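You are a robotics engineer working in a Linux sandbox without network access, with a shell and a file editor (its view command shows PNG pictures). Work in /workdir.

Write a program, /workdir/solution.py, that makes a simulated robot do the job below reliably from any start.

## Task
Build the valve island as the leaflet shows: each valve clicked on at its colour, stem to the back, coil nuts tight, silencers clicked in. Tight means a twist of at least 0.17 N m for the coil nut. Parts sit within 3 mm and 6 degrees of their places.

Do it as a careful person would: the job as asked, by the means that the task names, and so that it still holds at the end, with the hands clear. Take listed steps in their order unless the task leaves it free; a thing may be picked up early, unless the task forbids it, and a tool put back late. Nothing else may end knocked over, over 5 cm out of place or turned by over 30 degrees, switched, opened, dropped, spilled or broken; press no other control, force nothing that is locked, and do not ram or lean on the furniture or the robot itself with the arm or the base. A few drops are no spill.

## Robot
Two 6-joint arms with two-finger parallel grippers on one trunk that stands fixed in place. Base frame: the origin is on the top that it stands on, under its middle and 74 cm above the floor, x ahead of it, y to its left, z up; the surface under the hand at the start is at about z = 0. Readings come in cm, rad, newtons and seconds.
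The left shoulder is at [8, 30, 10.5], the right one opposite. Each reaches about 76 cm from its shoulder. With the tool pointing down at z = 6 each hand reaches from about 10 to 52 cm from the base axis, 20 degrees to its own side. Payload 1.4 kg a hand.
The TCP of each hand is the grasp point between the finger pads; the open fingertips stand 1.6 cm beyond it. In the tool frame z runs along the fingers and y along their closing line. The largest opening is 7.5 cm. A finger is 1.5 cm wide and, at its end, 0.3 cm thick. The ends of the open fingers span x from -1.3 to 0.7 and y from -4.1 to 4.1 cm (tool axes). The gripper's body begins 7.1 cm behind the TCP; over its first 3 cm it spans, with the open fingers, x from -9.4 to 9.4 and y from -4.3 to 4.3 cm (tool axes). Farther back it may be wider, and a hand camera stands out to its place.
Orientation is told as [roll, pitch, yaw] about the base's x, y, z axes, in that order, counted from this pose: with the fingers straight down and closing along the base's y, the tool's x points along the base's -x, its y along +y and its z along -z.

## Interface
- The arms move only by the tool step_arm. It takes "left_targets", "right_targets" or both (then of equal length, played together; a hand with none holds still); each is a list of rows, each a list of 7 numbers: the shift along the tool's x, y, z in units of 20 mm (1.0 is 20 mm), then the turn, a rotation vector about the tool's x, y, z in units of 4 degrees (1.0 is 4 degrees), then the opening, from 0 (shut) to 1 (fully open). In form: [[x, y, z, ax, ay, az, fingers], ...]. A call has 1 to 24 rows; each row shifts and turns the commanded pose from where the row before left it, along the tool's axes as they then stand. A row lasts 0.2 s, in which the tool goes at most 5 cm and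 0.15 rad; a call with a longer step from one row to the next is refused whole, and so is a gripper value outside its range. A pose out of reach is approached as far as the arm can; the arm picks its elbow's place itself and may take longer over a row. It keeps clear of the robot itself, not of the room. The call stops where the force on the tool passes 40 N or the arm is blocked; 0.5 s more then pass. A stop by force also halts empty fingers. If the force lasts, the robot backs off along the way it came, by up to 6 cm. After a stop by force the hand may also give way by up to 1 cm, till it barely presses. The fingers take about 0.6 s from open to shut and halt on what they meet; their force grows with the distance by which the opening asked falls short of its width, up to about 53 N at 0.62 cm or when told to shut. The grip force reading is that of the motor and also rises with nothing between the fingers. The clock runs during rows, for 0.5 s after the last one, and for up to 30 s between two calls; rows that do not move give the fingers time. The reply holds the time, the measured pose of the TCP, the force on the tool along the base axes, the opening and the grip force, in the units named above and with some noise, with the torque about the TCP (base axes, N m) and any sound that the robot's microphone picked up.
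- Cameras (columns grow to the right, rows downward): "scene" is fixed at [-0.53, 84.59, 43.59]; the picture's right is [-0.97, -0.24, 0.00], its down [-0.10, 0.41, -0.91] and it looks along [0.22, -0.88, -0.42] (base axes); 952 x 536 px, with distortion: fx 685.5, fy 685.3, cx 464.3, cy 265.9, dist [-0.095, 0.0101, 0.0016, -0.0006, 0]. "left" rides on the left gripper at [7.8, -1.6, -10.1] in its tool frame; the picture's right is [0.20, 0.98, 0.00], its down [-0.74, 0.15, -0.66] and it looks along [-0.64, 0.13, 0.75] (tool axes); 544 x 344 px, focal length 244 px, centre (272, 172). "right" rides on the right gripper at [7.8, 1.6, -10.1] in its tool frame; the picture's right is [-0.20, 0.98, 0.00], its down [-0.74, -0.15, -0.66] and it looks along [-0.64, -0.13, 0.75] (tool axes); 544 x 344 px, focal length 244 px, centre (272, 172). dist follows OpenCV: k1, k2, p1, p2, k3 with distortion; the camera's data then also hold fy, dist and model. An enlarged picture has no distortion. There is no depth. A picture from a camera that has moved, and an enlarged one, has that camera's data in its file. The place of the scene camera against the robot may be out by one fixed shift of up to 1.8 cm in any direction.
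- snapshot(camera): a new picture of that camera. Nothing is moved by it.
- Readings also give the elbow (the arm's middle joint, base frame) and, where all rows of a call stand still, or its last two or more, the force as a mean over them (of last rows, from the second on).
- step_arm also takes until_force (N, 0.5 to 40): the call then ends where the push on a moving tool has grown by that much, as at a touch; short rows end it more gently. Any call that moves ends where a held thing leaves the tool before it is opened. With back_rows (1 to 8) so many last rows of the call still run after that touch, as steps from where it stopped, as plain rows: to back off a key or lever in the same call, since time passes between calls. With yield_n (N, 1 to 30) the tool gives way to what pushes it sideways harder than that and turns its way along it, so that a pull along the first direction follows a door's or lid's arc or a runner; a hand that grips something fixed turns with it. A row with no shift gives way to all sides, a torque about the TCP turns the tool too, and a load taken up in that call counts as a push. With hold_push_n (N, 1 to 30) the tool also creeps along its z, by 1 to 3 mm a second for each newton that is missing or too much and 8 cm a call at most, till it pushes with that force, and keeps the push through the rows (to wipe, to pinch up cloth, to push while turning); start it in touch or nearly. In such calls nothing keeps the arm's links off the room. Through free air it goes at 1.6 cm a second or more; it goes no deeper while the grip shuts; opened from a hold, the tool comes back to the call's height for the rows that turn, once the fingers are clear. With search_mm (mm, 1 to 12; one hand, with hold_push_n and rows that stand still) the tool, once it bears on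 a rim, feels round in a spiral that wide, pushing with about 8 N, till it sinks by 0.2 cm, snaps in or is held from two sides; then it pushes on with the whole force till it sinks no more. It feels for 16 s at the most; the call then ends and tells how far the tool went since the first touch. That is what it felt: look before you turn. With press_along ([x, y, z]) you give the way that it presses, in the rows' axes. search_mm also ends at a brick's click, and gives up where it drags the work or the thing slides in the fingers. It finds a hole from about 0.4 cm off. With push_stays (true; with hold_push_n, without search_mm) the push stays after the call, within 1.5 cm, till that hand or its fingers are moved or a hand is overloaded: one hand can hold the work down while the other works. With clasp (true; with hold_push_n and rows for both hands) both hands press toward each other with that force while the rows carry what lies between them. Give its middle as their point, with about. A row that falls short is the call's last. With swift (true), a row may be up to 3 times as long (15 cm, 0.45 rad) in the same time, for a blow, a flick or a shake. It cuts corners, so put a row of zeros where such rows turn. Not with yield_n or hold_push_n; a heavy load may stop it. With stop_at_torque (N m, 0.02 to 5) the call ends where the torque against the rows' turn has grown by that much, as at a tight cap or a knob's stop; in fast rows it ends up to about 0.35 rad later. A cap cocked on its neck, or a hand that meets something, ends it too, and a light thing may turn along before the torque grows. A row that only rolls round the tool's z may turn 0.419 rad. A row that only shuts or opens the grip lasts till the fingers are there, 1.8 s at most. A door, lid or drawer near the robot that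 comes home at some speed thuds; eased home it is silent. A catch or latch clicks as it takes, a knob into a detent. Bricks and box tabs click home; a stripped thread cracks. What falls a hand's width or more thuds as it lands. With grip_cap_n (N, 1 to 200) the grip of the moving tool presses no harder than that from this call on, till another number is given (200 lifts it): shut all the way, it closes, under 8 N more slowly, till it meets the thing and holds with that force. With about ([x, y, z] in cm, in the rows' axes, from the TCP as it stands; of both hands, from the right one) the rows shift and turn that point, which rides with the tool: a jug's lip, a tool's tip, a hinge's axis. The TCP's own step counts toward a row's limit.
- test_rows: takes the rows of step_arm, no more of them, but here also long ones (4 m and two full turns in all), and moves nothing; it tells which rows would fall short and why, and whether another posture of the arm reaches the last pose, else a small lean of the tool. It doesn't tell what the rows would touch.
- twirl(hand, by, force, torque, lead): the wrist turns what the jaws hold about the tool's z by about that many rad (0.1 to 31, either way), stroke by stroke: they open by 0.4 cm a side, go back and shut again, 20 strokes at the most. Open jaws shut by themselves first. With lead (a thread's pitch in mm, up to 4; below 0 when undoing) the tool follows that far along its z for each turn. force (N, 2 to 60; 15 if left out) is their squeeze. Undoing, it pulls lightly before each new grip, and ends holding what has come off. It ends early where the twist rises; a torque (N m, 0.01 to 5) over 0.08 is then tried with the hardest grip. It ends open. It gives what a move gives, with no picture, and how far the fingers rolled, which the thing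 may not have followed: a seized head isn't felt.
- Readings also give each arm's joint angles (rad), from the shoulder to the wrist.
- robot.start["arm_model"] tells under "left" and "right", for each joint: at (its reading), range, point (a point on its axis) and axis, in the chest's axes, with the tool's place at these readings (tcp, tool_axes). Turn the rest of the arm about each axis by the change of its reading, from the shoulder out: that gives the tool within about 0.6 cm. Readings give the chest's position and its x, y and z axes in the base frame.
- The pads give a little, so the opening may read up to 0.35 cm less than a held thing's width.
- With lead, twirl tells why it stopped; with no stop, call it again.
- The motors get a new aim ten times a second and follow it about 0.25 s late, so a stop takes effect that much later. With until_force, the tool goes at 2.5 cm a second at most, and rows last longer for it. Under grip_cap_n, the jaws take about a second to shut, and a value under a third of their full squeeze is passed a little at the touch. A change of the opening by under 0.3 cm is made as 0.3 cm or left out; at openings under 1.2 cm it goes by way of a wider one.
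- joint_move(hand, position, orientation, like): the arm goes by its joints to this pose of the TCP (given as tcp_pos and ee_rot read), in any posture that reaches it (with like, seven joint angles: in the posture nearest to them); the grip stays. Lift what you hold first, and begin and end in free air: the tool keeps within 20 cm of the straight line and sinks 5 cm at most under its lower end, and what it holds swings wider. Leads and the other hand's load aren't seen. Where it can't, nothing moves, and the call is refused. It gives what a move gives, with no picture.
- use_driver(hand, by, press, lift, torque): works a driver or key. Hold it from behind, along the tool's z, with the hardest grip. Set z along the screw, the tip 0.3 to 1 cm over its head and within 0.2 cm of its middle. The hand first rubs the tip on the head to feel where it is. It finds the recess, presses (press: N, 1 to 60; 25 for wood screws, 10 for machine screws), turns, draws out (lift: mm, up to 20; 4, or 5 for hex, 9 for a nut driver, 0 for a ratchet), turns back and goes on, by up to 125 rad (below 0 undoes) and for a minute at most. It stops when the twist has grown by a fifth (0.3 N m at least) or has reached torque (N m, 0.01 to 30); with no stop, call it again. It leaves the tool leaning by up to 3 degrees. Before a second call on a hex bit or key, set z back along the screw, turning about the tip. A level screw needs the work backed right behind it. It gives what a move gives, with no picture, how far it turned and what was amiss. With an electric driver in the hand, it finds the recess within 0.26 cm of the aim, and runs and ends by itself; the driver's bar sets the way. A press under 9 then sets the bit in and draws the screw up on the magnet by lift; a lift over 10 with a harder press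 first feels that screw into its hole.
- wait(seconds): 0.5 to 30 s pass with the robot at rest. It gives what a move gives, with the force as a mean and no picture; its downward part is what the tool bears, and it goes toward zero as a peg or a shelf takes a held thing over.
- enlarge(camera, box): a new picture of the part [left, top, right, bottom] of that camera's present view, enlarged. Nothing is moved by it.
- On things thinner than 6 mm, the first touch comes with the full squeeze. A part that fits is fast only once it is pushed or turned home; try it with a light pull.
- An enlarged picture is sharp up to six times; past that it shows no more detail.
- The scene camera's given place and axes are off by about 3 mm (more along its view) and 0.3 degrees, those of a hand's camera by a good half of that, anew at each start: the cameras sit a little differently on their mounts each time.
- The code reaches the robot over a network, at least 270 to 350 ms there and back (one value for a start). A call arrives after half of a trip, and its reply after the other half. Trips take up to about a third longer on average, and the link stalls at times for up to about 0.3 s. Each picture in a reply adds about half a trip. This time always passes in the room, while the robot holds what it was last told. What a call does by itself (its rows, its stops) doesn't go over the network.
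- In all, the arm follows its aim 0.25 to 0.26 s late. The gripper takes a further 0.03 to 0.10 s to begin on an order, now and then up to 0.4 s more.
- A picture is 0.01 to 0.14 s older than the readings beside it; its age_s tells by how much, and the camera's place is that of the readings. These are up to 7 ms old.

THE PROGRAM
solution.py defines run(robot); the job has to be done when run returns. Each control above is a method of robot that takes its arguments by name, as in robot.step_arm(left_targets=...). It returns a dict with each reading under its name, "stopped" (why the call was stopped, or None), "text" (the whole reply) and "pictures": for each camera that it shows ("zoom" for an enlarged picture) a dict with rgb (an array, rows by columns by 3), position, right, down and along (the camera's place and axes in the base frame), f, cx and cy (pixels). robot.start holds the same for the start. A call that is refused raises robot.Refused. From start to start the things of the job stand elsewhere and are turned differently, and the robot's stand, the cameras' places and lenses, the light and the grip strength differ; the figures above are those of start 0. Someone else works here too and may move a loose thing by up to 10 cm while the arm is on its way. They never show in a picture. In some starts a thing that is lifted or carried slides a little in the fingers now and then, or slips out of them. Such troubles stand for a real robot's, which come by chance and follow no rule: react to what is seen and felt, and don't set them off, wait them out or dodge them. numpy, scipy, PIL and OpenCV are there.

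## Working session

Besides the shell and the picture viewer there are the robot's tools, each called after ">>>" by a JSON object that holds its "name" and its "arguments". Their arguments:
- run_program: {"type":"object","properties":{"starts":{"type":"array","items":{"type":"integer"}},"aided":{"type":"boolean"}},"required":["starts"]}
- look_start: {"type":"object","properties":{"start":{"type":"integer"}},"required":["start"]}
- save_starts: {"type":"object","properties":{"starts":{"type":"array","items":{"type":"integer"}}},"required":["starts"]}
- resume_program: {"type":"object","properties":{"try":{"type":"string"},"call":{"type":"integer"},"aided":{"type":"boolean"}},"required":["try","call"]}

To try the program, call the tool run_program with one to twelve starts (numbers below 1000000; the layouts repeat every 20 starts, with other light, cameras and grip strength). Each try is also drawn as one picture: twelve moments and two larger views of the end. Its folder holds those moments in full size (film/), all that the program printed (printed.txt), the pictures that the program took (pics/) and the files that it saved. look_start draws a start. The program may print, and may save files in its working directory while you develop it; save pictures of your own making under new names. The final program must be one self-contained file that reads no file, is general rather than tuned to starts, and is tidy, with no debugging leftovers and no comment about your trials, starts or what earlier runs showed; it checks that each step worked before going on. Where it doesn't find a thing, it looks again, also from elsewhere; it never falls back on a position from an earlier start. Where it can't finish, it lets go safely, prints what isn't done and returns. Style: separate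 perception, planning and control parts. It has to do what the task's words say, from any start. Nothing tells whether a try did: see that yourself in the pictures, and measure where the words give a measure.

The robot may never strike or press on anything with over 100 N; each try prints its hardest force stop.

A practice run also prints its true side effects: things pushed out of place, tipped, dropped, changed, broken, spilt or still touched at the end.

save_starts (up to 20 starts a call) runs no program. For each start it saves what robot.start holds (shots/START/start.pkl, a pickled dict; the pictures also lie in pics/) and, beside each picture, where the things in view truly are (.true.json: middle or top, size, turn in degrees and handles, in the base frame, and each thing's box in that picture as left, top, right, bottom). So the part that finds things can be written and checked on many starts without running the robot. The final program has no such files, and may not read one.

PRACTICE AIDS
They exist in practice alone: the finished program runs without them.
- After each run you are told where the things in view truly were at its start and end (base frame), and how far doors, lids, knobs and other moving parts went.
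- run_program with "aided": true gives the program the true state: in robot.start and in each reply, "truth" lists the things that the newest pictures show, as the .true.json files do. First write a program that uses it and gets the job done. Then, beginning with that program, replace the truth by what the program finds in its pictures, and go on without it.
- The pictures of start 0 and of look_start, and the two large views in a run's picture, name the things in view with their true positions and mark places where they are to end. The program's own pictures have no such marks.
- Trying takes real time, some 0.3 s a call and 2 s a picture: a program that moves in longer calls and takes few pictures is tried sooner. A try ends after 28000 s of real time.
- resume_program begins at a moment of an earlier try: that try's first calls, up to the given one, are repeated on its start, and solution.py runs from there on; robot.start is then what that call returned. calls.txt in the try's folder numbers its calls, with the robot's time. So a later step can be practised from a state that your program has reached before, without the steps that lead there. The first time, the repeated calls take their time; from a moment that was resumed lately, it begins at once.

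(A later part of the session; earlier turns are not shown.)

```bash
cd /workdir; cat src/g_planning.py
```

```text
# ======================================================================================
# Planning: room for the hand, routes, viewpoints, and grasps with the regrasps between them
# ======================================================================================

PARKED = np.array([-0.8, -0.15, 1.55, 1.35, 1.57, 0.8])
READY = np.array([0.0, -0.1, 1.7, 1.35, 1.57, 0.0])
ROUTE_CLEARANCE, JOINT_MARGIN = 1.5, 0.06
LEAST_GAP, OVERLAP, REGRASP_COST = 0.7, 0.7, 2.5
NUT_GRIP, STROKE_STEP = 0.5, 0.05


def carried(poses, points):
    """Points of a body at each of many poses."""
    return points @ poses[..., :3, :3].swapaxes(-1, -2) + poses[..., None, :3, 3]


def balls(points, radius):
    """Rows of x, y, z and radius."""
    return np.c_[points, np.full(len(points), radius)]


@functools.lru_cache
def hand_balls(hand, opening):
    """Balls that cover a hand, in the tool's frame."""
    parts = [balls(PALM.solids[0].skin(1.6), 0.5), balls([(-4.4, 0, z) for z in (-11, -14, -17)], 3.6)]
    lens = np.array([8.5, -1.8 if hand == "left" else 1.8, -10.9])
    parts += [balls([lens, lens - 1.5 * Z], 2.1), balls(np.linspace((-1.4, 0, -12), lens, 8), 1.1)]
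    for sign, finger in FINGERS.items():
        tip, blade, root = finger.solids
        for points, radius in ((np.vstack([tip.corners, tip.skin(0.55)]), 0.0), (blade.skin(1.1), 0.25), (root.skin(1.5), 0.4)):
            parts.append(balls(points + Y * sign * opening / 2, radius))
    return np.vstack(parts)


class Room:
    """How much room a hand has among the things of the scene and the robot's own body."""

    def __init__(self, scene, hand, postures, without=None):
        self.scene, self.hand, self.calibration = scene, hand, scene.calibration
        self.chain = self.calibration.chains[hand]
        fixed = [(TRUNK, np.eye(4))] + [(ARM_BASE, frame(chain.base)) for chain in self.calibration.chains.values()]
        self.bodies = [(shape, inverse(pose)) for shape, pose in scene.bodies(without) + fixed]
        other = HANDS[1 - HANDS.index(hand)]
        chain, q = self.calibration.chains[other], postures[other]
        shoulder, elbow, fore, wrist = chain.joints(q)
        self.robot = np.vstack([balls(np.linspace(shoulder, elbow, 7), 5.0), balls(np.linspace(elbow, fore, 7), 8.0),
                                balls([wrist, *moved(chain.forward(q), [(-4, 0, -7), (0, 0, -2), (7, 0, -11)])], 6.5)])

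    def at_points(self, points, radii=0.0):
        """Distances of points, or of balls, from everything but the table; they count up to 3 cm."""
        room = np.full(len(points), 3.0) + radii
        if self.scene.manifold_shape is not None:
            room = np.minimum(room, self.scene.clutter.distance(points) - 0.2)
        for shape, into in self.bodies:
            local = moved(into, points)
            close = np.maximum(shape.low - local, local - shape.high).max(1) < room
            if close.any():
                room[close] = np.minimum(room[close], shape.distance(local[close]))
        return room - radii

    def around(self, q, opening, load=None):
        """For each posture, the hand's distance from things, its height above the table and its distance from the arms."""
        cover = hand_balls(self.hand, round(opening, 1))
        if load is not None:
            cover = np.vstack([cover, balls(load, 0.1)])
        points, radii = carried(self.calibration.tool(self.hand, q), cover[:, :3]), cover[:, 3]
        things = self.at_points(points.reshape(-1, 3), np.tile(radii, len(q))).reshape(len(q), -1).min(1)
        joints = self.chain.joints(q)
        wrist = np.stack([joints[:, 2], joints[:, 3], joints[:, 3] + self.chain.wrist_axes(q)[:, :, 0] * 5], axis=1)
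        things = np.minimum(things, self.at_points(wrist.reshape(-1, 3), 4.0).reshape(-1, 3).min(1))
        some = (radii > 1) | (np.arange(len(radii)) % 4 == 0)
        some[ConvexHull(cover[:, :3]).vertices] = True
        robot = self._from_robot(q, np.concatenate([points[:, some], wrist], axis=1), np.r_[radii[some], 4.5, 3.5, 3.8])
        return np.array([things, (points[..., 2] - radii).min(1), robot])

    def _from_robot(self, q, points, radii):
        """For each posture, the distance of its balls from the arms, and from postures that the robot has barred."""
        joints = self.chain.joints(q)
        upper_arm = np.linspace(joints[:, 0], joints[:, 1], 7, axis=1)
        middles = np.concatenate([upper_arm, np.broadcast_to(self.robot[:, :3], (len(q), len(self.robot), 3))], axis=1)
        gaps = np.linalg.norm(points[:, :, None] - middles[:, None], axis=3) - np.r_[[4.6] * 7, self.robot[:, 3]]
        barred = [12 * np.abs(q - posture).max(1) - 2 for posture in self.chain.barred]
        return np.min([(gaps.min(2) - radii).min(1), *barred], axis=0)

    def clearance(self, q, opening):
        return self.around(np.atleast_2d(q), opening).min(0)

    def joint_margin(self, tools, rise):
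        """How far the joints stay from their limits at tool poses, and on rising from them."""
        return np.minimum(*(self.chain.margin(self.calibration.posture(self.hand, frame(Z * up) @ tools)) for up in (0, rise)))

    def _raised(self, q, up, back):
        T = self.chain.forward(q)
        q = self.chain.backward(shifted(T, up * Z - back * unit((T[:3, 3] - self.chain.base) * (1, 1, 0))))
        return np.clip(q, self.chain.limits[:, 0] + 0.04, self.chain.limits[:, 1] - 0.04)

    def _spare(self, path, opening, load):
        """The least room that is to spare on a path; near its ends less is asked for."""
        q = np.vstack([np.linspace(a, b, 2 + int(np.abs(b - a).max() / 0.04)) for a, b in zip(path, path[1:])])
        room = self.around(q, opening, load)
        along = np.r_[0, np.cumsum(np.linalg.norm(np.diff(self.chain.forward(q)[:, :3, 3], axis=0), axis=1))]
        asked = np.minimum(room[:, :1] + 0.2 * along, room[:, -1:] + 0.2 * (along[-1] - along)) - 0.25
        return (room - np.minimum(asked, ROUTE_CLEARANCE)).min()

    def route(self, start, end, opening, load=None):
        """Postures that lead clear of everything from one posture to another, or None."""
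        lifts = [(0, 0), (3, 0), (6, 0), (9, 0), (13, 0), (3, 5), (8, 5), (13, 8), (18, 12)]
        firsts, lasts = ([self._raised(q, *lift) for lift in lifts] for q in (start, end))
        paths = [np.array([start, a, b, end]) for a in firsts for b in lasts]
        paths.sort(key=lambda path: np.linalg.norm(np.diff(path[:, :4], axis=0), axis=1).sum())
        paths += [np.array([start, a, READY, b, end]) for a in firsts[2::2] for b in lasts[2::2]]
        best = (-0.8, None)
        for path in paths:
            spare = self._spare(path, opening, load)
            if spare >= 0:
                return path[1:]
            best = max(best, (spare, path[1:]), key=lambda pair: pair[0])
        return best[1]

    def viewpoint(self, q_now, points, distance, random, normals=None, opening=0.4):
        """A posture from which the camera sees points well, from the side of their normals. Returns its worth too."""
        count, mount = 3000, self.calibration.mount(self.hand)
        yaw, pitch, roll = random.uniform((-math.pi, -0.6, -0.4), (math.pi, 0.6, 0.4), (count, 3)).T
        tools = np.tile(np.eye(4), (count, 1, 1))
        tools[:, :3, :3] = about(2, yaw) @ about(1, pitch) @ about(0, roll) @ TOOL_DOWN
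        sights = np.c_[random.uniform((-0.4, -0.5), (0.4, -0.25), (count, 2)), np.ones(count)]
        sights *= distance * random.uniform(0.85, 1.3, (count, 1)) / np.linalg.norm(sights, axis=1, keepdims=True)
        tools[:, :3, 3] = points.mean(0) - (tools[:, :3, :3] @ moved(mount, sights)[..., None])[..., 0]
        q = self.calibration.posture(self.hand, tools)
        reached = (self.chain.margin(q) > JOINT_MARGIN) & (tools[:, 2, 3] > 5)
        q, tools = q[reached], tools[reached]
        offsets = points - (tools @ mount)[:, None, :3, 3]
        local, ranges = offsets @ (tools @ mount)[:, :3, :3], np.linalg.norm(offsets, axis=2)
        rays = offsets / ranges[..., None]
        worth = (np.abs(local[..., :2]) < local[..., 2:] * (1.05, 0.66)).all(2) * distance / ranges
        if normals is None:
            worth = worth * ramp(-rays[..., 2], 0.3, 0.8) * (1 - 0.3 * ramp(-rays[..., 2], 0.9, 0.97))
        else:
            worth = worth * ramp(-(rays * normals).sum(2), 0.2, 0.5)
        effort = 0.04 * np.abs(q - q_now).sum(1)
        best = (0.0, None)
        for i in np.argsort(effort - worth.mean(1))[:80]:
            if worth[i].mean() - effort[i] > best[0] and self.clearance(q[i], opening)[0] > 2:
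                bodies = hand_bodies(tools[i], opening) + self.scene.bodies()
                seen = cast(bodies, (tools[i] @ mount)[:3, 3], rays[i])[0] > ranges[i] - 0.3
                best = max(best, ((worth[i] * seen).mean() - effort[i], q[i]), key=lambda pair: pair[0])
        return best


@functools.lru_cache
def grasps_of(kind):
    """All grasps of a kind of part: the tool's pose in the part's frame, the width gripped, and a cost."""
    poses, widths, costs = [], [], []
    for point, axis, width, depths, aside, cost in kind.pinches:
        hand = hand_balls("left", round(width + LEAST_GAP, 1))
        endwise = axis[2] != 0
        closings = (axis,) if kind.round and not endwise else (axis, -axis)
        steps = range(1 if kind.round and endwise else 48)
        for closing, step, depth, side in itertools.product(closings, steps, depths, sorted({-aside, 0, aside})):
            z = rotation(axis * step * 7.5 * DEG) @ (X if endwise else -Z)
            x = np.cross(closing, z)
            T = frame(point + (depth - FINGER_TIP) * z + side * x, np.c_[x, closing, z])
            if (kind.shape.distance(moved(T, hand[:, :3])) - hand[:, 3]).min() > 0.2:
                poses.append(T)
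                widths.append(width)
                costs.append(cost + 0.5 * (1 - depth / max(depths)) + 0.6 * (side != 0) + 6 * max(0, OVERLAP - depth - point[2]))
    return np.array(poses), np.array(widths), np.array(costs)


class Place:
    """Somewhere that a part may be, and how far the hand must be able to rise there; a seat has its y on the manifold."""

    def __init__(self, pose, rise, y=None):
        self.pose, self.rise, self.y, self.final = pose, rise, y, y is not None


def rise_over(kind, pose):
    """How far the hand must rise for its fingertips to clear a part."""
    return np.ptp(moved(pose, kind.shape.corners)[:, 2]) + 1.5


class Move:
    """One carry: which hand takes which part with what tool pose and width, and where the part goes."""

    def __init__(self, part, hand, tool, width, place, put, cost):
        self.part, self.hand, self.tool, self.width = part, hand, tool, width
        self.place, self.put, self.cost = place, put, cost


class Carrying:
    """Plans how one part gets to one of its goals, if need be by way of free spots on the table.

    A node is one hand in one grasp with the part at one place. Nodes are costed roughly in bulk, and checked
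    for room only when the cheapest chain of carries uses them. The slant is a further cost on the directions of
    the tool's axes, which brings about other grasps than those that have led to trouble.
    """

    def __init__(self, scene, part, goals, slant, spots=(), width=None):
        self.scene, self.part = scene, part
        self.grasps, self.widths, self.grasp_costs = grasps_of(part.kind)
        if part.grip is not None:
            self.grasps = np.concatenate([self.grasps, inverse(part.grip)[None]])
            self.widths, self.grasp_costs = np.r_[self.widths, width], np.r_[self.grasp_costs, 1.0]
        self.rooms = {hand: Room(scene, hand, dict.fromkeys(HANDS, PARKED), part) for hand in HANDS}
        self.places, self.nodes = [], []
        self._add([Place(part.pose, rise_over(part.kind, part.pose))])
        self._add(goals)
        for rest, period in part.kind.rests[part.kind is SILENCER:part.kind.usual] if len(spots) else ():
            yaws = np.arange(0, FULL, 20 * DEG) if period else [0.0]
            rise = rise_over(part.kind, rest)
            self._add([Place(frame(spot, about(2, yaw)) @ rest, rise) for spot in spots for yaw in yaws])
        self.place, self.hand, self.grasp, self.tool, self.cost = (np.concatenate(a) for a in zip(*self.nodes))
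        self.key = self.hand * len(self.grasps) + self.grasp
        self.cost += (self.tool[:, :3, :3] * slant).sum((1, 2)) + np.linalg.norm(slant, axis=0).sum()
        self.final = np.array([place.final for place in self.places])[self.place]
        self.checked = np.zeros(len(self.cost), bool)

    def _add(self, places):
        """Adds the nodes of places that differ only by a shift and a yaw."""
        first, final, kind = len(self.places), places[0].final, self.part.kind
        self.places += places
        local = (kind.alike[:, None] @ self.grasps).reshape(-1, 4, 4)
        grasp = np.tile(np.arange(len(self.grasps)), len(kind.alike))
        tools = places[0].pose @ local
        cover = hand_balls("left", 3.0)
        lowest = (tools[:, 2, :3] @ cover[:, :3].T + tools[:, 2, 3:] - cover[:, 3]).min(1)
        tilt = np.arccos(np.clip(-tools[:, 2, 2], -1, 1))
        keep = (lowest > 0.04) & (np.abs(tools[:, 2, 1]) < (0.2 if first else 0.45)) & (tilt < (kind.seat.tilt if final else 1.05))
        cost = (self.grasp_costs[grasp] + (1.5 if final else 0.6) * tilt + 3 * np.abs(tools[:, 2, 1]))[keep]
        tools = np.array([place.pose for place in places])[:, None] @ local[keep]
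        if final:
            cost = cost + 0.3 * (1 + tools[..., 0, 0]) + 2 * np.maximum(0, -tools[..., 2, 0] - 0.35)
        for number, hand in enumerate(HANDS):
            margin = self.rooms[hand].joint_margin(tools, places[0].rise)
            place, index = np.nonzero(margin > JOINT_MARGIN)
            self.nodes.append((first + place, np.full(len(place), number), grasp[keep][index], tools[place, index],
                               (cost + 3 * np.maximum(0, 0.25 - margin))[place, index]))

    def _check(self, node):
        hand, place = HANDS[self.hand[node]], self.places[self.place[node]]
        room, tool = self.rooms[hand], self.tool[node]
        q = self.scene.calibration.posture(hand, [tool, shifted(tool, place.rise * Z)])
        things, table, arms = room.around(q, self.widths[self.grasp[node]] + LEAST_GAP).min(1)
        if self.place[node] and not place.final:
            things = min(things, room.at_points(moved(place.pose, self.part.kind.shape.skin)).min() - 1)
        self.checked[node] = True
        self.cost[node] += np.maximum(0, (0.7 - things, 0.25 - table, ROUTE_CLEARANCE - arms)) @ (2.5, 4, 1.5)
        if min(things, arms) < 0.1:
            self.cost[node] = np.inf

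    def _cheapest(self, held):
        """The nodes of the cheapest chain: take, put, take, put and so on; a held part is not taken first."""
        start, between_ = self.place == 0, (self.place > 0) & ~self.final
        putting = np.where(self.final, self.cost, np.inf)
        for _ in range(4):
            onward = np.full(2 * len(self.grasps), np.inf)
            np.minimum.at(onward, self.key, putting)
            taking = self.cost + onward[self.key]
            leaving = np.full(len(self.places), np.inf)
            np.minimum.at(leaving, self.place, taking)
            putting = np.where(between_, self.cost + REGRASP_COST + leaving[self.place], putting)
        choice, chain = np.where(start, taking, np.inf) if held is None else np.where(held, putting, np.inf), []
        if not np.isfinite(choice.min(initial=np.inf)):
            return np.inf, []
        total = choice.min()
        while not (chain and self.final[chain[-1]]):
            chain.append(node := int(choice.argmin()))
            if (len(chain) + (held is not None)) % 2:
                choice = np.where(self.key == self.key[node], putting, np.inf)
            else:
                choice = np.where(self.place == self.place[node], taking, np.inf)
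        return total, chain

    def _solve(self, held=None):
        for _ in range(600):
            total, chain = self._cheapest(held)
            if self.checked[chain].all():
                return total, chain
            for node in chain:
                if not self.checked[node]:
                    self._check(node)
        return np.inf, []

    def first_move(self):
        for node in np.flatnonzero(self.place == 0):
            self._check(node)
        total, chain = self._solve()
        return self._move(*chain[:2], total) if chain else None

    def move_of_held(self, hand):
        """Where the part goes next from the grip that a hand has on it."""
        total, chain = self._solve(self.key == (HANDS.index(hand) + 1) * len(self.grasps) - 1)
        return self._move(chain[0], chain[0], total) if chain else None

    def _move(self, take, put, total):
        return Move(self.part, HANDS[self.hand[take]], self.tool[take], self.widths[self.grasp[take]],
                    self.places[self.place[put]], self.tool[put], total)


def free_spots(scene, part, random, count=14):
    """Spots of bare table, well spread, where a part can be set down and taken again."""
    x, y = np.meshgrid(np.arange(11.0, 44, 1.5), scene.manifold[1, 3] + np.arange(-27.0, 27, 1.5))
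    spots = np.c_[x.ravel(), y.ravel(), np.zeros(x.size)]
    room = Room(scene, HANDS[0], dict.fromkeys(HANDS, PARKED), part)
    ring = np.vstack([about(2, np.arange(8) * math.pi / 4) @ X * radius for radius in (1.5, 4)]) + Z * 0.5
    spots = spots[room.at_points((spots[:, None] + ring).reshape(-1, 3)).reshape(len(spots), -1).min(1) > 1.5]
    chosen = list(spots[random.permutation(len(spots))[:1]])
    while 0 < len(chosen) < min(count, len(spots)):
        chosen.append(spots[np.linalg.norm(spots[:, None] - chosen, axis=2).min(1).argmax()])
    return chosen


def plan_move(scene, parts, goals, random, variety):
    """The first carry of the cheapest way to bring one of the parts to one of the goals, or None."""
    def cheapest(moves):
        return min(filter(None, moves), key=lambda move: move.cost, default=None)

    slant = random.normal(0, 0.15, (3, 3)) * variety
    direct = cheapest(Carrying(scene, part, goals, slant).first_move() for part in parts)
    if direct and direct.cost < REGRASP_COST + 2:
        return direct
    return cheapest(Carrying(scene, part, goals, slant, free_spots(scene, part, random)).first_move() for part in parts)


def plan_held(scene, part, hand, width, goals, random):
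    """The carry for a part that is in a hand already, or None."""
    return Carrying(scene, part, goals, np.zeros((3, 3)), free_spots(scene, part, random), width).move_of_held(hand)


def plan_lay_down(scene, part, hand, tool, random):
    """A carry that lays a held part on the nearest bare table just as it hangs, or None."""
    room, pose = Room(scene, hand, dict.fromkeys(HANDS, PARKED)), tool @ part.grip
    lowest = min(moved(pose, part.kind.shape.corners)[:, 2].min(), tool[2, 3] - FINGER_TIP)
    for shift in sorted(free_spots(scene, part, random, 40) - np.r_[pose[:2, 3], lowest], key=np.linalg.norm):
        put = shifted(tool, shift)
        q = scene.calibration.posture(hand, put)
        if room.joint_margin(put, 4) > 0 and room.around(q[None], FULL_OPENING)[::2].min() > 0:
            return Move(part, hand, tool, None, Place(shifted(pose, shift), rise_over(part.kind, pose)), put, 0)
    return None


def adapted(scene, move):
    """A move with its end made to suit the grip that the hand truly has, or None if it then lacks room."""
    put = nearest_tool(move.part.kind, move.place.pose, move.part.grip, move.put)
    room = Room(scene, move.hand, dict.fromkeys(HANDS, PARKED))
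    things, table, arms = room.around(scene.calibration.posture(move.hand, put)[None], move.width + LEAST_GAP)[:, 0]
    if room.joint_margin(put, move.place.rise) < JOINT_MARGIN / 3 or min(things, arms) < -0.1 or table < -0.35:
        return None
    return Move(move.part, move.hand, move.tool, move.width, move.place, put, move.cost)


def seat_pose(scene, kind, y, above=0.0):
    return scene.manifold @ kind.seated(y, above)


def seat_of(scene, kind, y):
    """Where a part is let go at a station or port; the place's rise takes it just clear of what it goes over."""
    return Place(seat_pose(scene, kind, y, kind.seat.drop), kind.seat.entry - kind.seat.drop + 1.0, y)


def nearest_tool(kind, pose, grip, near):
    """The tool pose that has a held part at a pose: of those that are alike, the nearest to another."""
    if kind.round:
        R = (inverse(pose) @ near @ grip)[:3, :3]
        return pose @ turned(Z * math.atan2(R[1, 0] - R[0, 1], R[0, 0] + R[1, 1])) @ inverse(grip)
    return min(pose @ kind.alike @ inverse(grip), key=lambda tool: separation(tool, near)[1])


def upright_tools(pose, tip, yaws):
    """Tool poses that point down along a pose's z, with the fingertips at a height above its origin."""
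    return np.array([pose @ frame(Z * (tip + FINGER_TIP), about(2, yaw) @ TOOL_DOWN) for yaw in yaws])


def turnable(scene, hand, tools):
    """Which tool poses a hand can take, leaning by no more than a grip on a nut allows."""
    calibration, chain = scene.calibration, scene.calibration.chains[hand]
    q = calibration.leaning_posture(hand, tools)
    upright = (calibration.tool(hand, q)[:, :3, 2] * tools[:, :3, 2]).sum(1) > math.cos(3.5 * DEG)
    return upright & (chain.margin(q) > 0.02) & (np.abs(q[:, 5]) < chain.limits[5, 1] - 0.12)


def plan_strokes(scene, y):
    """The hand for the nut at a station, and the yaws, clockwise, of its longest stroke. The nearer hand is steadier."""
    seat, yaws, choices = seat_pose(scene, NUT, y), np.arange(FULL, -FULL, -STROKE_STEP), []
    for hand, chain in scene.calibration.chains.items():
        runs, count = ndimage.label(turnable(scene, hand, upright_tools(seat, NUT_GRIP, yaws)))
        stroke = max((yaws[runs == n + 1] for n in range(count)), key=len, default=yaws[:0])
        choices.append((min(len(stroke), 40) - 0.5 * np.linalg.norm(seat[:3, 3] - chain.base), hand, stroke))
    return max(choices, key=lambda choice: choice[0])[1:]


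def plan_first_stroke(scene, hand, y, tool):
    """Tool poses that turn a held nut clockwise about its stem, by up to half a turn."""
    seat = seat_pose(scene, NUT, y)
    tools = seat @ np.array([turned(-Z * angle) for angle in np.arange(0, HALF, STROKE_STEP)]) @ inverse(seat) @ tool
    return tools[:max(1, np.cumprod(turnable(scene, hand, tools)).sum())]


def plan_nut_entry(scene, move):
    """The tool's pose for putting a held nut on: with room for a first stroke, and a view from the front or back."""
    seat, room = move.place.pose, Room(scene, move.hand, dict.fromkeys(HANDS, PARKED))
    tools = seat @ NUT.alike @ inverse(seat) @ move.put
    strokes = np.array([len(plan_first_stroke(scene, move.hand, move.place.y, tool)) for tool in tools]) * STROKE_STEP
    worth = np.minimum(strokes, 1.6) + np.abs(tools[:, 0, 0]) - 0.2 * tools[:, 0, 0]
    return tools[np.argmax(worth + 40 * np.minimum(room.joint_margin(tools, move.place.rise), JOINT_MARGIN))]


def plan_upright(scene, part, y, tip, opening, yaw_step):
    """The hand and tool pose that best bring the fingertips down to a height on a part at its seat."""
    tools, choices = upright_tools(seat_pose(scene, part.kind, y), tip, np.arange(0, FULL, yaw_step)), []
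    for hand in HANDS:
        room = Room(scene, hand, dict.fromkeys(HANDS, PARKED), part)
        worth = np.minimum(room.joint_margin(tools, 5), 0.3 * room.clearance(scene.calibration.posture(hand, tools), opening))
        choices += [(min(w, 0.25) - 0.03 * T[0, 0], hand, T) for w, T in zip(worth, tools) if w > 0.02]
    return max(choices, key=lambda choice: choice[0], default=(0, None, None))[1:]


def search_places(scene, near):
    """Places to look at for a part that is missing: round where it was last, then all over the table."""
    around = [] if near is None else [near * (1, 1, 0) + 9 * way for way in (0 * X, Y, -Y, X, -X)]
    return around + [moved(scene.manifold, (x, y, 0)) for y in (0, 20, -20, 33, -33) for x in (15, -7)]


def manifold_views(scene, hand):
    """Postures high over the manifold, much like those in which the hand will work on it; or facing it from afar."""
    chain, side = scene.calibration.chains[hand], 1 if hand == "left" else -1
    tools = [scene.manifold @ frame((x, side * y, 15), about(2, side * yaw) @ TOOL_DOWN)
             for x, y, yaw in ((-2, 9, 0.5), (-2, 0, 0), (-3, -6, -0.5))]
    views = [q for q in chain.backward(np.array(tools)) if chain.margin(q) > 0.02]
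    x, y, _ = scene.manifold[:3, 3] - chain.base
    if math.hypot(x, y) > 35:
        waist = chain.signs[0] * math.atan2(y, x)
        views += [np.array([waist + 0.2 * turn, 0.3, 1.4, 1.3, 1.57, turn]) for turn in (0, 0.3, 0.6)]
    return views[:3]
```

```bash
cd /workdir; cat src/i_skills.py src/k_job.py
```

```text
# ======================================================================================
# Control: looking, travelling, taking and setting down
# ======================================================================================

SURVEY = np.array([[0.5, -0.3, 1.9, 1.4, 2.3, -1.8], [0.5, 0, 1.7, 1.3, 1.1, 1.8], [0.2, 0, 1.7, 1.3, 0.9, 1.6],
                   [0, -0.3, 1.9, 1.4, 1.2, 1.3], [-0.5, 0, 1.5, 1.3, 1.3, 1.3], [-0.6, -0.1, 1.7, 1.4, 1.1, 1.8]])
RISEN = np.array([0, 0, 1.55, 1.35, 1.57, 0])
TRAVEL_SPEED, SHUT, EMPTY = 3.5, 0.4, 0.7
FIRM_GRIP, SOFT_GRIP = 200, 14


class Worker:
    """The two arms with their cameras. One arm works at a time; the other is parked."""

    def __init__(self, robot):
        self.robot, self.calibration = robot, Calibration(robot.start)
        self.scene, self.random = Scene(self.calibration), np.random.default_rng(0)
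        self.arms = {hand: Arm(robot, hand, self.calibration) for hand in HANDS}
        self.lenses = {hand: lens_of(robot.start["pictures"][hand]) for hand in HANDS}
        self.arm, self.balance, self.held = self.arms[HANDS[0]], {}, None

    def room(self, without=None):
        return Room(self.scene, self.arm.hand, {hand: arm.q for hand, arm in self.arms.items()}, without)

    def shoot(self, points=None):
        """Takes a picture; if points are given, one that is enlarged round them."""
        hand = self.arm.hand
        if points is None:
            picture = self.robot.snapshot(camera=hand)["pictures"][hand]
        else:
            box = zoom_box(self.lenses[hand], moved(inverse(self.calibration.camera(hand, self.arm.q)), points))
            picture = self.robot.enlarge(camera=hand, box=box)["pictures"]["zoom"]
        shot = Shot(picture, hand, self.arm.width, self.calibration, self.balance.get(hand))
        if points is None:
            self.balance[hand] = shot.view.balance
        keep(shot, picture)  #dev
        return shot

    def use(self, hand):
        if hand != self.arm.hand:
            self.park()
            self.arm = self.arms[hand]

    def park(self):
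        if np.abs(self.arm.q - PARKED).max() > 0.1:
            self.travel(PARKED)

    def travel(self, q, opening=None):
        """Takes the arm to a posture by a free route."""
        arm = self.arm
        load = None if self.held is None else moved(self.held.grip, self.held.kind.shape.skin)
        arm.get_in_step()
        arm.trim = np.eye(4)
        path = self.room().route(arm.q, q, max(arm.width, opening or 0), load)
        if path is None:
            arm.chain.barred.append(q)
            raise Trouble("no free route")
        if opening is not None:
            arm.opening = opening
        arm.follow(path, TRAVEL_SPEED, rest=1, test=True)

    def hover(self, hand, tool, rise, opening=None):
        """Takes a hand to a height above a tool pose."""
        self.use(hand)
        self.travel(self.calibration.leaning_posture(hand, shifted(tool, rise * Z)), opening)

    def rise(self, height):
        self.arm.line(shifted(self.arm.pose, height * Z), 1.0, rest=1, free=False)

    def look_at(self, points, distance, normals=None):
        """Takes a picture of points from the best viewpoint of either hand. Returns None if there is none."""
        views = []
        for hand, arm in self.arms.items():
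            room = Room(self.scene, hand, dict.fromkeys(HANDS, PARKED))
            views.append((*room.viewpoint(arm.q, points, distance, self.random, normals), hand))
        _, q, hand = max(views, key=lambda view: view[0])
        if q is None:
            return None
        self.use(hand)
        self.travel(q, SHUT)
        shot = self.shoot()
        self.scene.sight_manifold(shot)
        return shot

    def _tour(self, postures, via):
        """Takes a picture in each posture; the arm comes and goes by way of another, and ends parked."""
        self.arm.opening = SHUT
        self.arm.get_in_step()
        self.arm.follow(via[None], TRAVEL_SPEED)
        for q in postures:
            self.arm.follow(q[None], TRAVEL_SPEED, rest=1)
            yield self.shoot()
        self.arm.follow(np.array([via, PARKED]), TRAVEL_SPEED)

    def survey(self, jitter, hands):
        """Looks over the table with both hands, calibrates at least so many of them on the manifold and finds the parts."""
        scene, shots = self.scene, {}
        for hand, self.arm in self.arms.items():
            shots[hand] = list(self._tour(SURVEY + jitter * self.random.uniform(-1, 1, SURVEY.shape), RISEN))
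        found = [hand for hand in HANDS if scene.find_manifold(shots[hand])]
        if not found:
            raise Trouble("the manifold was not found")
        for shot in sum((shots[hand] for hand in found), []):
            if shot.sighted is None:
                scene.sight_manifold(shot)
        for hand in sorted(HANDS, key=found.count):
            self.arm = self.arms[hand]
            for shot in self._tour(manifold_views(scene, hand), READY):
                shots[hand].append(shot)
                if hand in found:
                    scene.sight_manifold(shot)
                elif scene.find_manifold([shot]):
                    found.append(hand)
        if len(found) < hands:
            raise Trouble("the manifold was not seen by both hands")
        shots = sum((shots[hand] for hand in found), [])
        log("survey", found, [s.sighted is not None for s in shots])  #dev
        scene.search(shots, [GASKET])
        scene.find_rack(shots)
        for _ in range(2):
            scene.search(shots)
        scene.carve(shots)

    def find(self, kind):
        """Looks for a part that is missing, from ever new places."""
        scene, missing, shots = self.scene, self.scene.missing(kind), []
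        near, fallen = scene.last_seen.pop(kind, (None, False))
        for place in search_places(scene, near):
            shot = self.look_at(place + CROSS * (7, 7, 0), 25)
            if shot is not None:
                shots = [shot] + shots[:2]
                scene.search(shots, [kind], near, fallen)
                log("find", kind.name, place, missing, scene.missing(kind))  #dev
                if scene.missing(kind) < missing:
                    scene.carve(shots)
                    return
        scene.last_seen[kind] = (near, True)
        raise Trouble("a %s was not found" % kind.name)

    def look_round(self, parts):
        """Looks again at parts and at the room round them, from two places each."""
        for part in parts:
            shots = [self.look_at(part.middle + CROSS * (4, 4, 0), 20, np.array([unit(Z + way)])) for way in (
                self.random.uniform(-1, 1, 3) * (1, 1, 0) * np.array([[1], [-1]]))]
            self.scene.search(list(filter(None, shots)))
            self.scene.carve(filter(None, shots))
            self.locate(part)

    def read_label(self, coil):
        """Looks at the sides of a coil until it is plain which of them has the label."""
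        for _ in range(6):
            if coil.label_known:
                return
            sides = coil.pose @ spins(4)[coil.label >= min(-1.5, coil.label.max() - 1.2)]
            shot = self.look_at((sides @ (-1.41, 0, COIL_HEIGHT / 2, 1))[:, :3], 15, -sides[:, :3, 0])
            if shot is not None:
                self.locate(coil)
            log("label", coil.label, math.degrees(math.atan2(coil.pose[1, 0], coil.pose[0, 0])) - 90, truth_of(coil))  #dev
        if not coil.label_known:
            raise Trouble("the label of a coil was not found")

    def locate(self, part):
        """Finds the pose of a part that lies under the hand."""
        shape = part.kind.shape
        shot = self.shoot(moved(part.pose, shape.middle + (shape.reach + 1.5) * CROSS))
        others = self.scene.surroundings(shot, part)
        fit = fit_part(shot, shape, part.pose, resting_doubt(part.pose, 0.4, 6 * DEG), others)
        if part.mishaps or fit.quality < GOOD_PART:
            leaning = fit_leaning(shot, part.kind, part.pose, others)
            log("leaning %.2f %.2f" % (fit.quality, leaning.quality), to_step(leaning.pose @ inverse(fit.pose))[3:] / DEG)  #dev
            fit = leaning if leaning.quality > max(fit.quality, GOOD_PART) + 0.08 else fit
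        show(shot, fit, part.kind.name)  #dev
        if fit.quality < GOOD_PART:
            log("locate failed %.2f %.2f" % (fit.quality, fit.share), part.middle, truth_of(part))  #dev
            self.scene.forget(part, part.middle, part.mishaps > 0)
            raise Trouble("the %s is not where it was" % part.kind.name)
        part.pose, part.quality = fit.pose, fit.quality
        if part.kind is COIL:
            part.weigh_label(shot, others)

    def _opening(self, part, tool, width):
        """The widest opening for which there is room round a grasp."""
        room, q = self.room(part), self.calibration.posture(self.arm.hand, tool)[None]
        openings = np.minimum(width + np.array([2.0, 1.5, 1.1, LEAST_GAP]), FULL_OPENING)
        return next((opening for opening in openings if room.around(q, opening)[0, 0] > 0.35), openings[-1])

    def take(self, move):
        """Goes over a part, makes sure of where it is, grips it and lifts it."""
        self.use(move.hand)
        arm, part = self.arm, move.part
        rise, grasp = rise_over(part.kind, part.pose), inverse(part.pose) @ move.tool
        self.hover(move.hand, move.tool, rise, self._opening(part, move.tool, move.width))
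        self.locate(part)
        tool = nearest_tool(part.kind, part.pose, inverse(grasp), move.tool)
        log("take", part.kind.name, move.hand, "shift", (tool - move.tool)[:3, 3], "tilt %d" % math.degrees(math.acos(-tool[2, 2])), "open %.1f" % arm.opening, "q %.2f" % part.quality, truth_of(part), "->", move.place.y)  #dev
        if separation(tool, move.tool)[0] > 0.8 or separation(tool, move.tool)[1] > 12 * DEG:
            raise Trouble("the %s has moved" % part.kind.name)
        arm.line(shifted(tool, rise * Z))
        arm.line(tool, 1.0, rest=1, test=True)
        arm.settle(tool, 0.15, tries=3)
        overlap = moved(part.pose, part.kind.shape.corners)[:, 2].max() - moved(tool, FINGER_TIP * Z)[2]
        sink = max(0, OVERLAP - 0.1 - overlap) + 0.15 * min(part.mishaps, 2)
        if sink > 0:
            arm.line(shifted(tool, -sink * Z), 0.3, rest=1, free=False)
        miss = (arm.pose - tool)[:3, 3]  #dev
        arm.fingers(0, SOFT_GRIP if part.kind is GASKET else FIRM_GRIP)
        log("  at grasp", miss, "width", arm.width, move.width, arm.reply[arm.hand + "_grasp_force"])  #dev
        if abs(arm.width - move.width + 0.1) > 0.4:
            part.mishaps += 1
            raise Trouble("the %s was not gripped well" % part.kind.name)
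        part.grip, self.held = inverse(grasp), part
        self.rise(rise)
        self.see_grip()

    def see_grip(self, shot=None):
        """Measures how the held part sits in the fingers."""
        part = self.held
        if self.arm.width < EMPTY:
            raise Trouble("the %s has slipped out" % part.kind.name)
        shot = shot or self.shoot(moved(self.arm.pose @ part.grip, part.kind.shape.middle + 1.3 * part.kind.shape.reach * CROSS))
        part.grip = self.scene.fit_held(shot, part)

    def release(self, pose, rise):
        """Lets go of the held part, which then lies at a pose, and rises."""
        arm, part = self.arm, self.held
        opening = min(self._opening(part, arm.pose, arm.width), arm.width + 1.5)
        part.pose, part.grip, self.held = pose, None, None
        arm.relax()
        arm.fingers(opening)
        self.rise(rise)

    def set_down(self, move):
        self.hover(move.hand, move.put, move.place.rise)
        self.see_grip()
        tool = nearest_tool(self.held.kind, move.place.pose, self.held.grip, move.put)
        self.arm.line(shifted(tool, -0.15 * Z), 0.8, rest=1, free=False)
        self.release(move.place.pose, move.place.rise)

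    def lay_down(self):
        """Gets rid of the held part without dropping it."""
        move = plan_lay_down(self.scene, self.held, self.arm.hand, self.arm.pose, self.random)
        if move is None:
            raise Trouble("there is no room to lay the %s down" % self.held.kind.name)
        self.set_down(move)
        self.scene.forget(move.part, move.part.middle, True)

    def recover(self):
        """After trouble: notes a part that has slipped out, frees empty fingers and gets into free air."""
        arm, part = self.arm, self.held
        if part is not None:
            arm.fingers(0)
            if arm.width < EMPTY:
                self.held = None
                self.scene.forget(part, moved(arm.pose @ part.grip, part.kind.body), True)
        elif arm.opening < SHUT:
            arm.fingers(arm.width + 1.2)
        if self.room().clearance(arm.q, arm.width)[0] < ROUTE_CLEARANCE:
            self._back_off()
        arm.get_in_step()

    def _back_off(self):
        """Rises into free air; also to a side, if the robot itself is in the way."""
        for aside in (0 * X, X, -X, Y, -Y):
            with contextlib.suppress(Trouble):
                self.arm.line(shifted(self.arm.pose, 4 * Z + 2.5 * aside), 1.0, rest=1, free=False, test=True)
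                return


# ======================================================================================
# The job
# ======================================================================================

PATIENCE = 8


class Job:
    """Takes the leaflet's steps in their order, and tries each again after trouble."""

    def __init__(self, robot):
        self.robot, self.fitter = robot, Fitter(robot)
        self.scene, self.attempt = self.fitter.scene, 0

    def steps(self):
        """Each kind of part with the seats that it goes on."""
        valves = [(VALVES[colour], (y,)) for colour, y in zip(self.scene.colours, STATIONS)]
        return [(GASKET, STATIONS), *valves, (COIL, STATIONS), (NUT, STATIONS), (SILENCER, PORTS)]

    def open_seats(self, kind, seats):
        return [y for y in seats if not any(p.kind is kind and p.seat == y and p.tight for p in self.scene.parts)]

    def undone(self):
        """What is left to do, in words."""
        if self.scene.colours is None:
            return ["everything"]
        return ["%d x %s" % (len(left), kind.name) for kind, seats in self.steps() if (left := self.open_seats(kind, seats))]

    def persist(self, action, *arguments):
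        """Does something, and after trouble recovers and does it again."""
        for self.attempt in range(PATIENCE):
            try:
                if self.attempt:
                    self.fitter.recover()
                return action(*arguments)
            except (Trouble, self.robot.Refused) as trouble:
                log("TROUBLE", trouble)  #dev
                reason = str(trouble)
        raise Trouble(reason)

    def survey(self):
        self.fitter.survey(0.15 if self.attempt else 0.0, 2 if self.attempt < 2 else 1)

    def next_move(self, kind, goals):
        """Has a hand take a part, unless one is held, and tells where that part goes."""
        fitter, scene = self.fitter, self.scene
        move = None
        if fitter.held is None:
            if not scene.loose(kind) or kind in scene.last_seen:
                fitter.find(kind)
            for coil in scene.loose(kind) if kind is COIL else ():
                fitter.read_label(coil)
            move = plan_move(scene, scene.loose(kind), goals, fitter.random, np.clip(self.attempt - 1, 0, 3))
            if move is None:
                fitter.look_round(scene.loose(kind))
                raise Trouble("no %s can be gripped" % kind.name)
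            fitter.take(move)
            move = adapted(scene, move)
        move = move or plan_held(scene, fitter.held, fitter.arm.hand, fitter.arm.width, goals, fitter.random)
        if move is None:
            fitter.lay_down()
            raise Trouble("the %s cannot be mounted from its grip" % kind.name)
        return move

    def install(self, kind, seats):
        """Gets one more part of a kind onto one of the seats, by way of the table if it must be gripped anew."""
        fitter, parts = self.fitter, self.scene.parts
        for _ in range(6):
            started = [p for p in parts if p.kind is kind and p.mounted and not p.tight]
            if started:
                return fitter.tighten(started[0])
            move = self.next_move(kind, [seat_of(self.scene, kind, y) for y in seats])
            if not move.place.final:
                fitter.set_down(move)
                continue
            fitter.mount(move)
            if move.part.tight:
                return None
        raise Trouble("the %s cannot be brought to its seat" % kind.name)

    def build(self):
        """Builds the island. Returns the faults that a last look at it shows."""
        self.persist(self.survey)
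        save_state(self.fitter, "survey")  #dev
        for kind, seats in self.steps():
            while left := self.open_seats(kind, seats):
                self.persist(self.install, kind, left)
                save_state(self.fitter, "p%d" % sum(p.mounted for p in self.scene.parts))  #dev
        return self.persist(self.fitter.review)

    def withdraw(self):
        """Lays down what is held, and takes the hands clear."""
        if self.fitter.held is not None:
            self.fitter.recover()
        if self.fitter.held is not None:
            self.fitter.lay_down()
        self.fitter.park()


def run(robot):
    job = Job(robot)
    try:
        faults = job.build()
    except Trouble as trouble:
        faults = [str(trouble)]
    try:
        job.persist(job.withdraw)
    except Trouble as trouble:
        faults.append("the hands are not clear: %s" % trouble)
    faults += ["not mounted: " + left for left in job.undone()]
    print("Not done: " + "; ".join(faults) if faults else "The valve island is built.")
```

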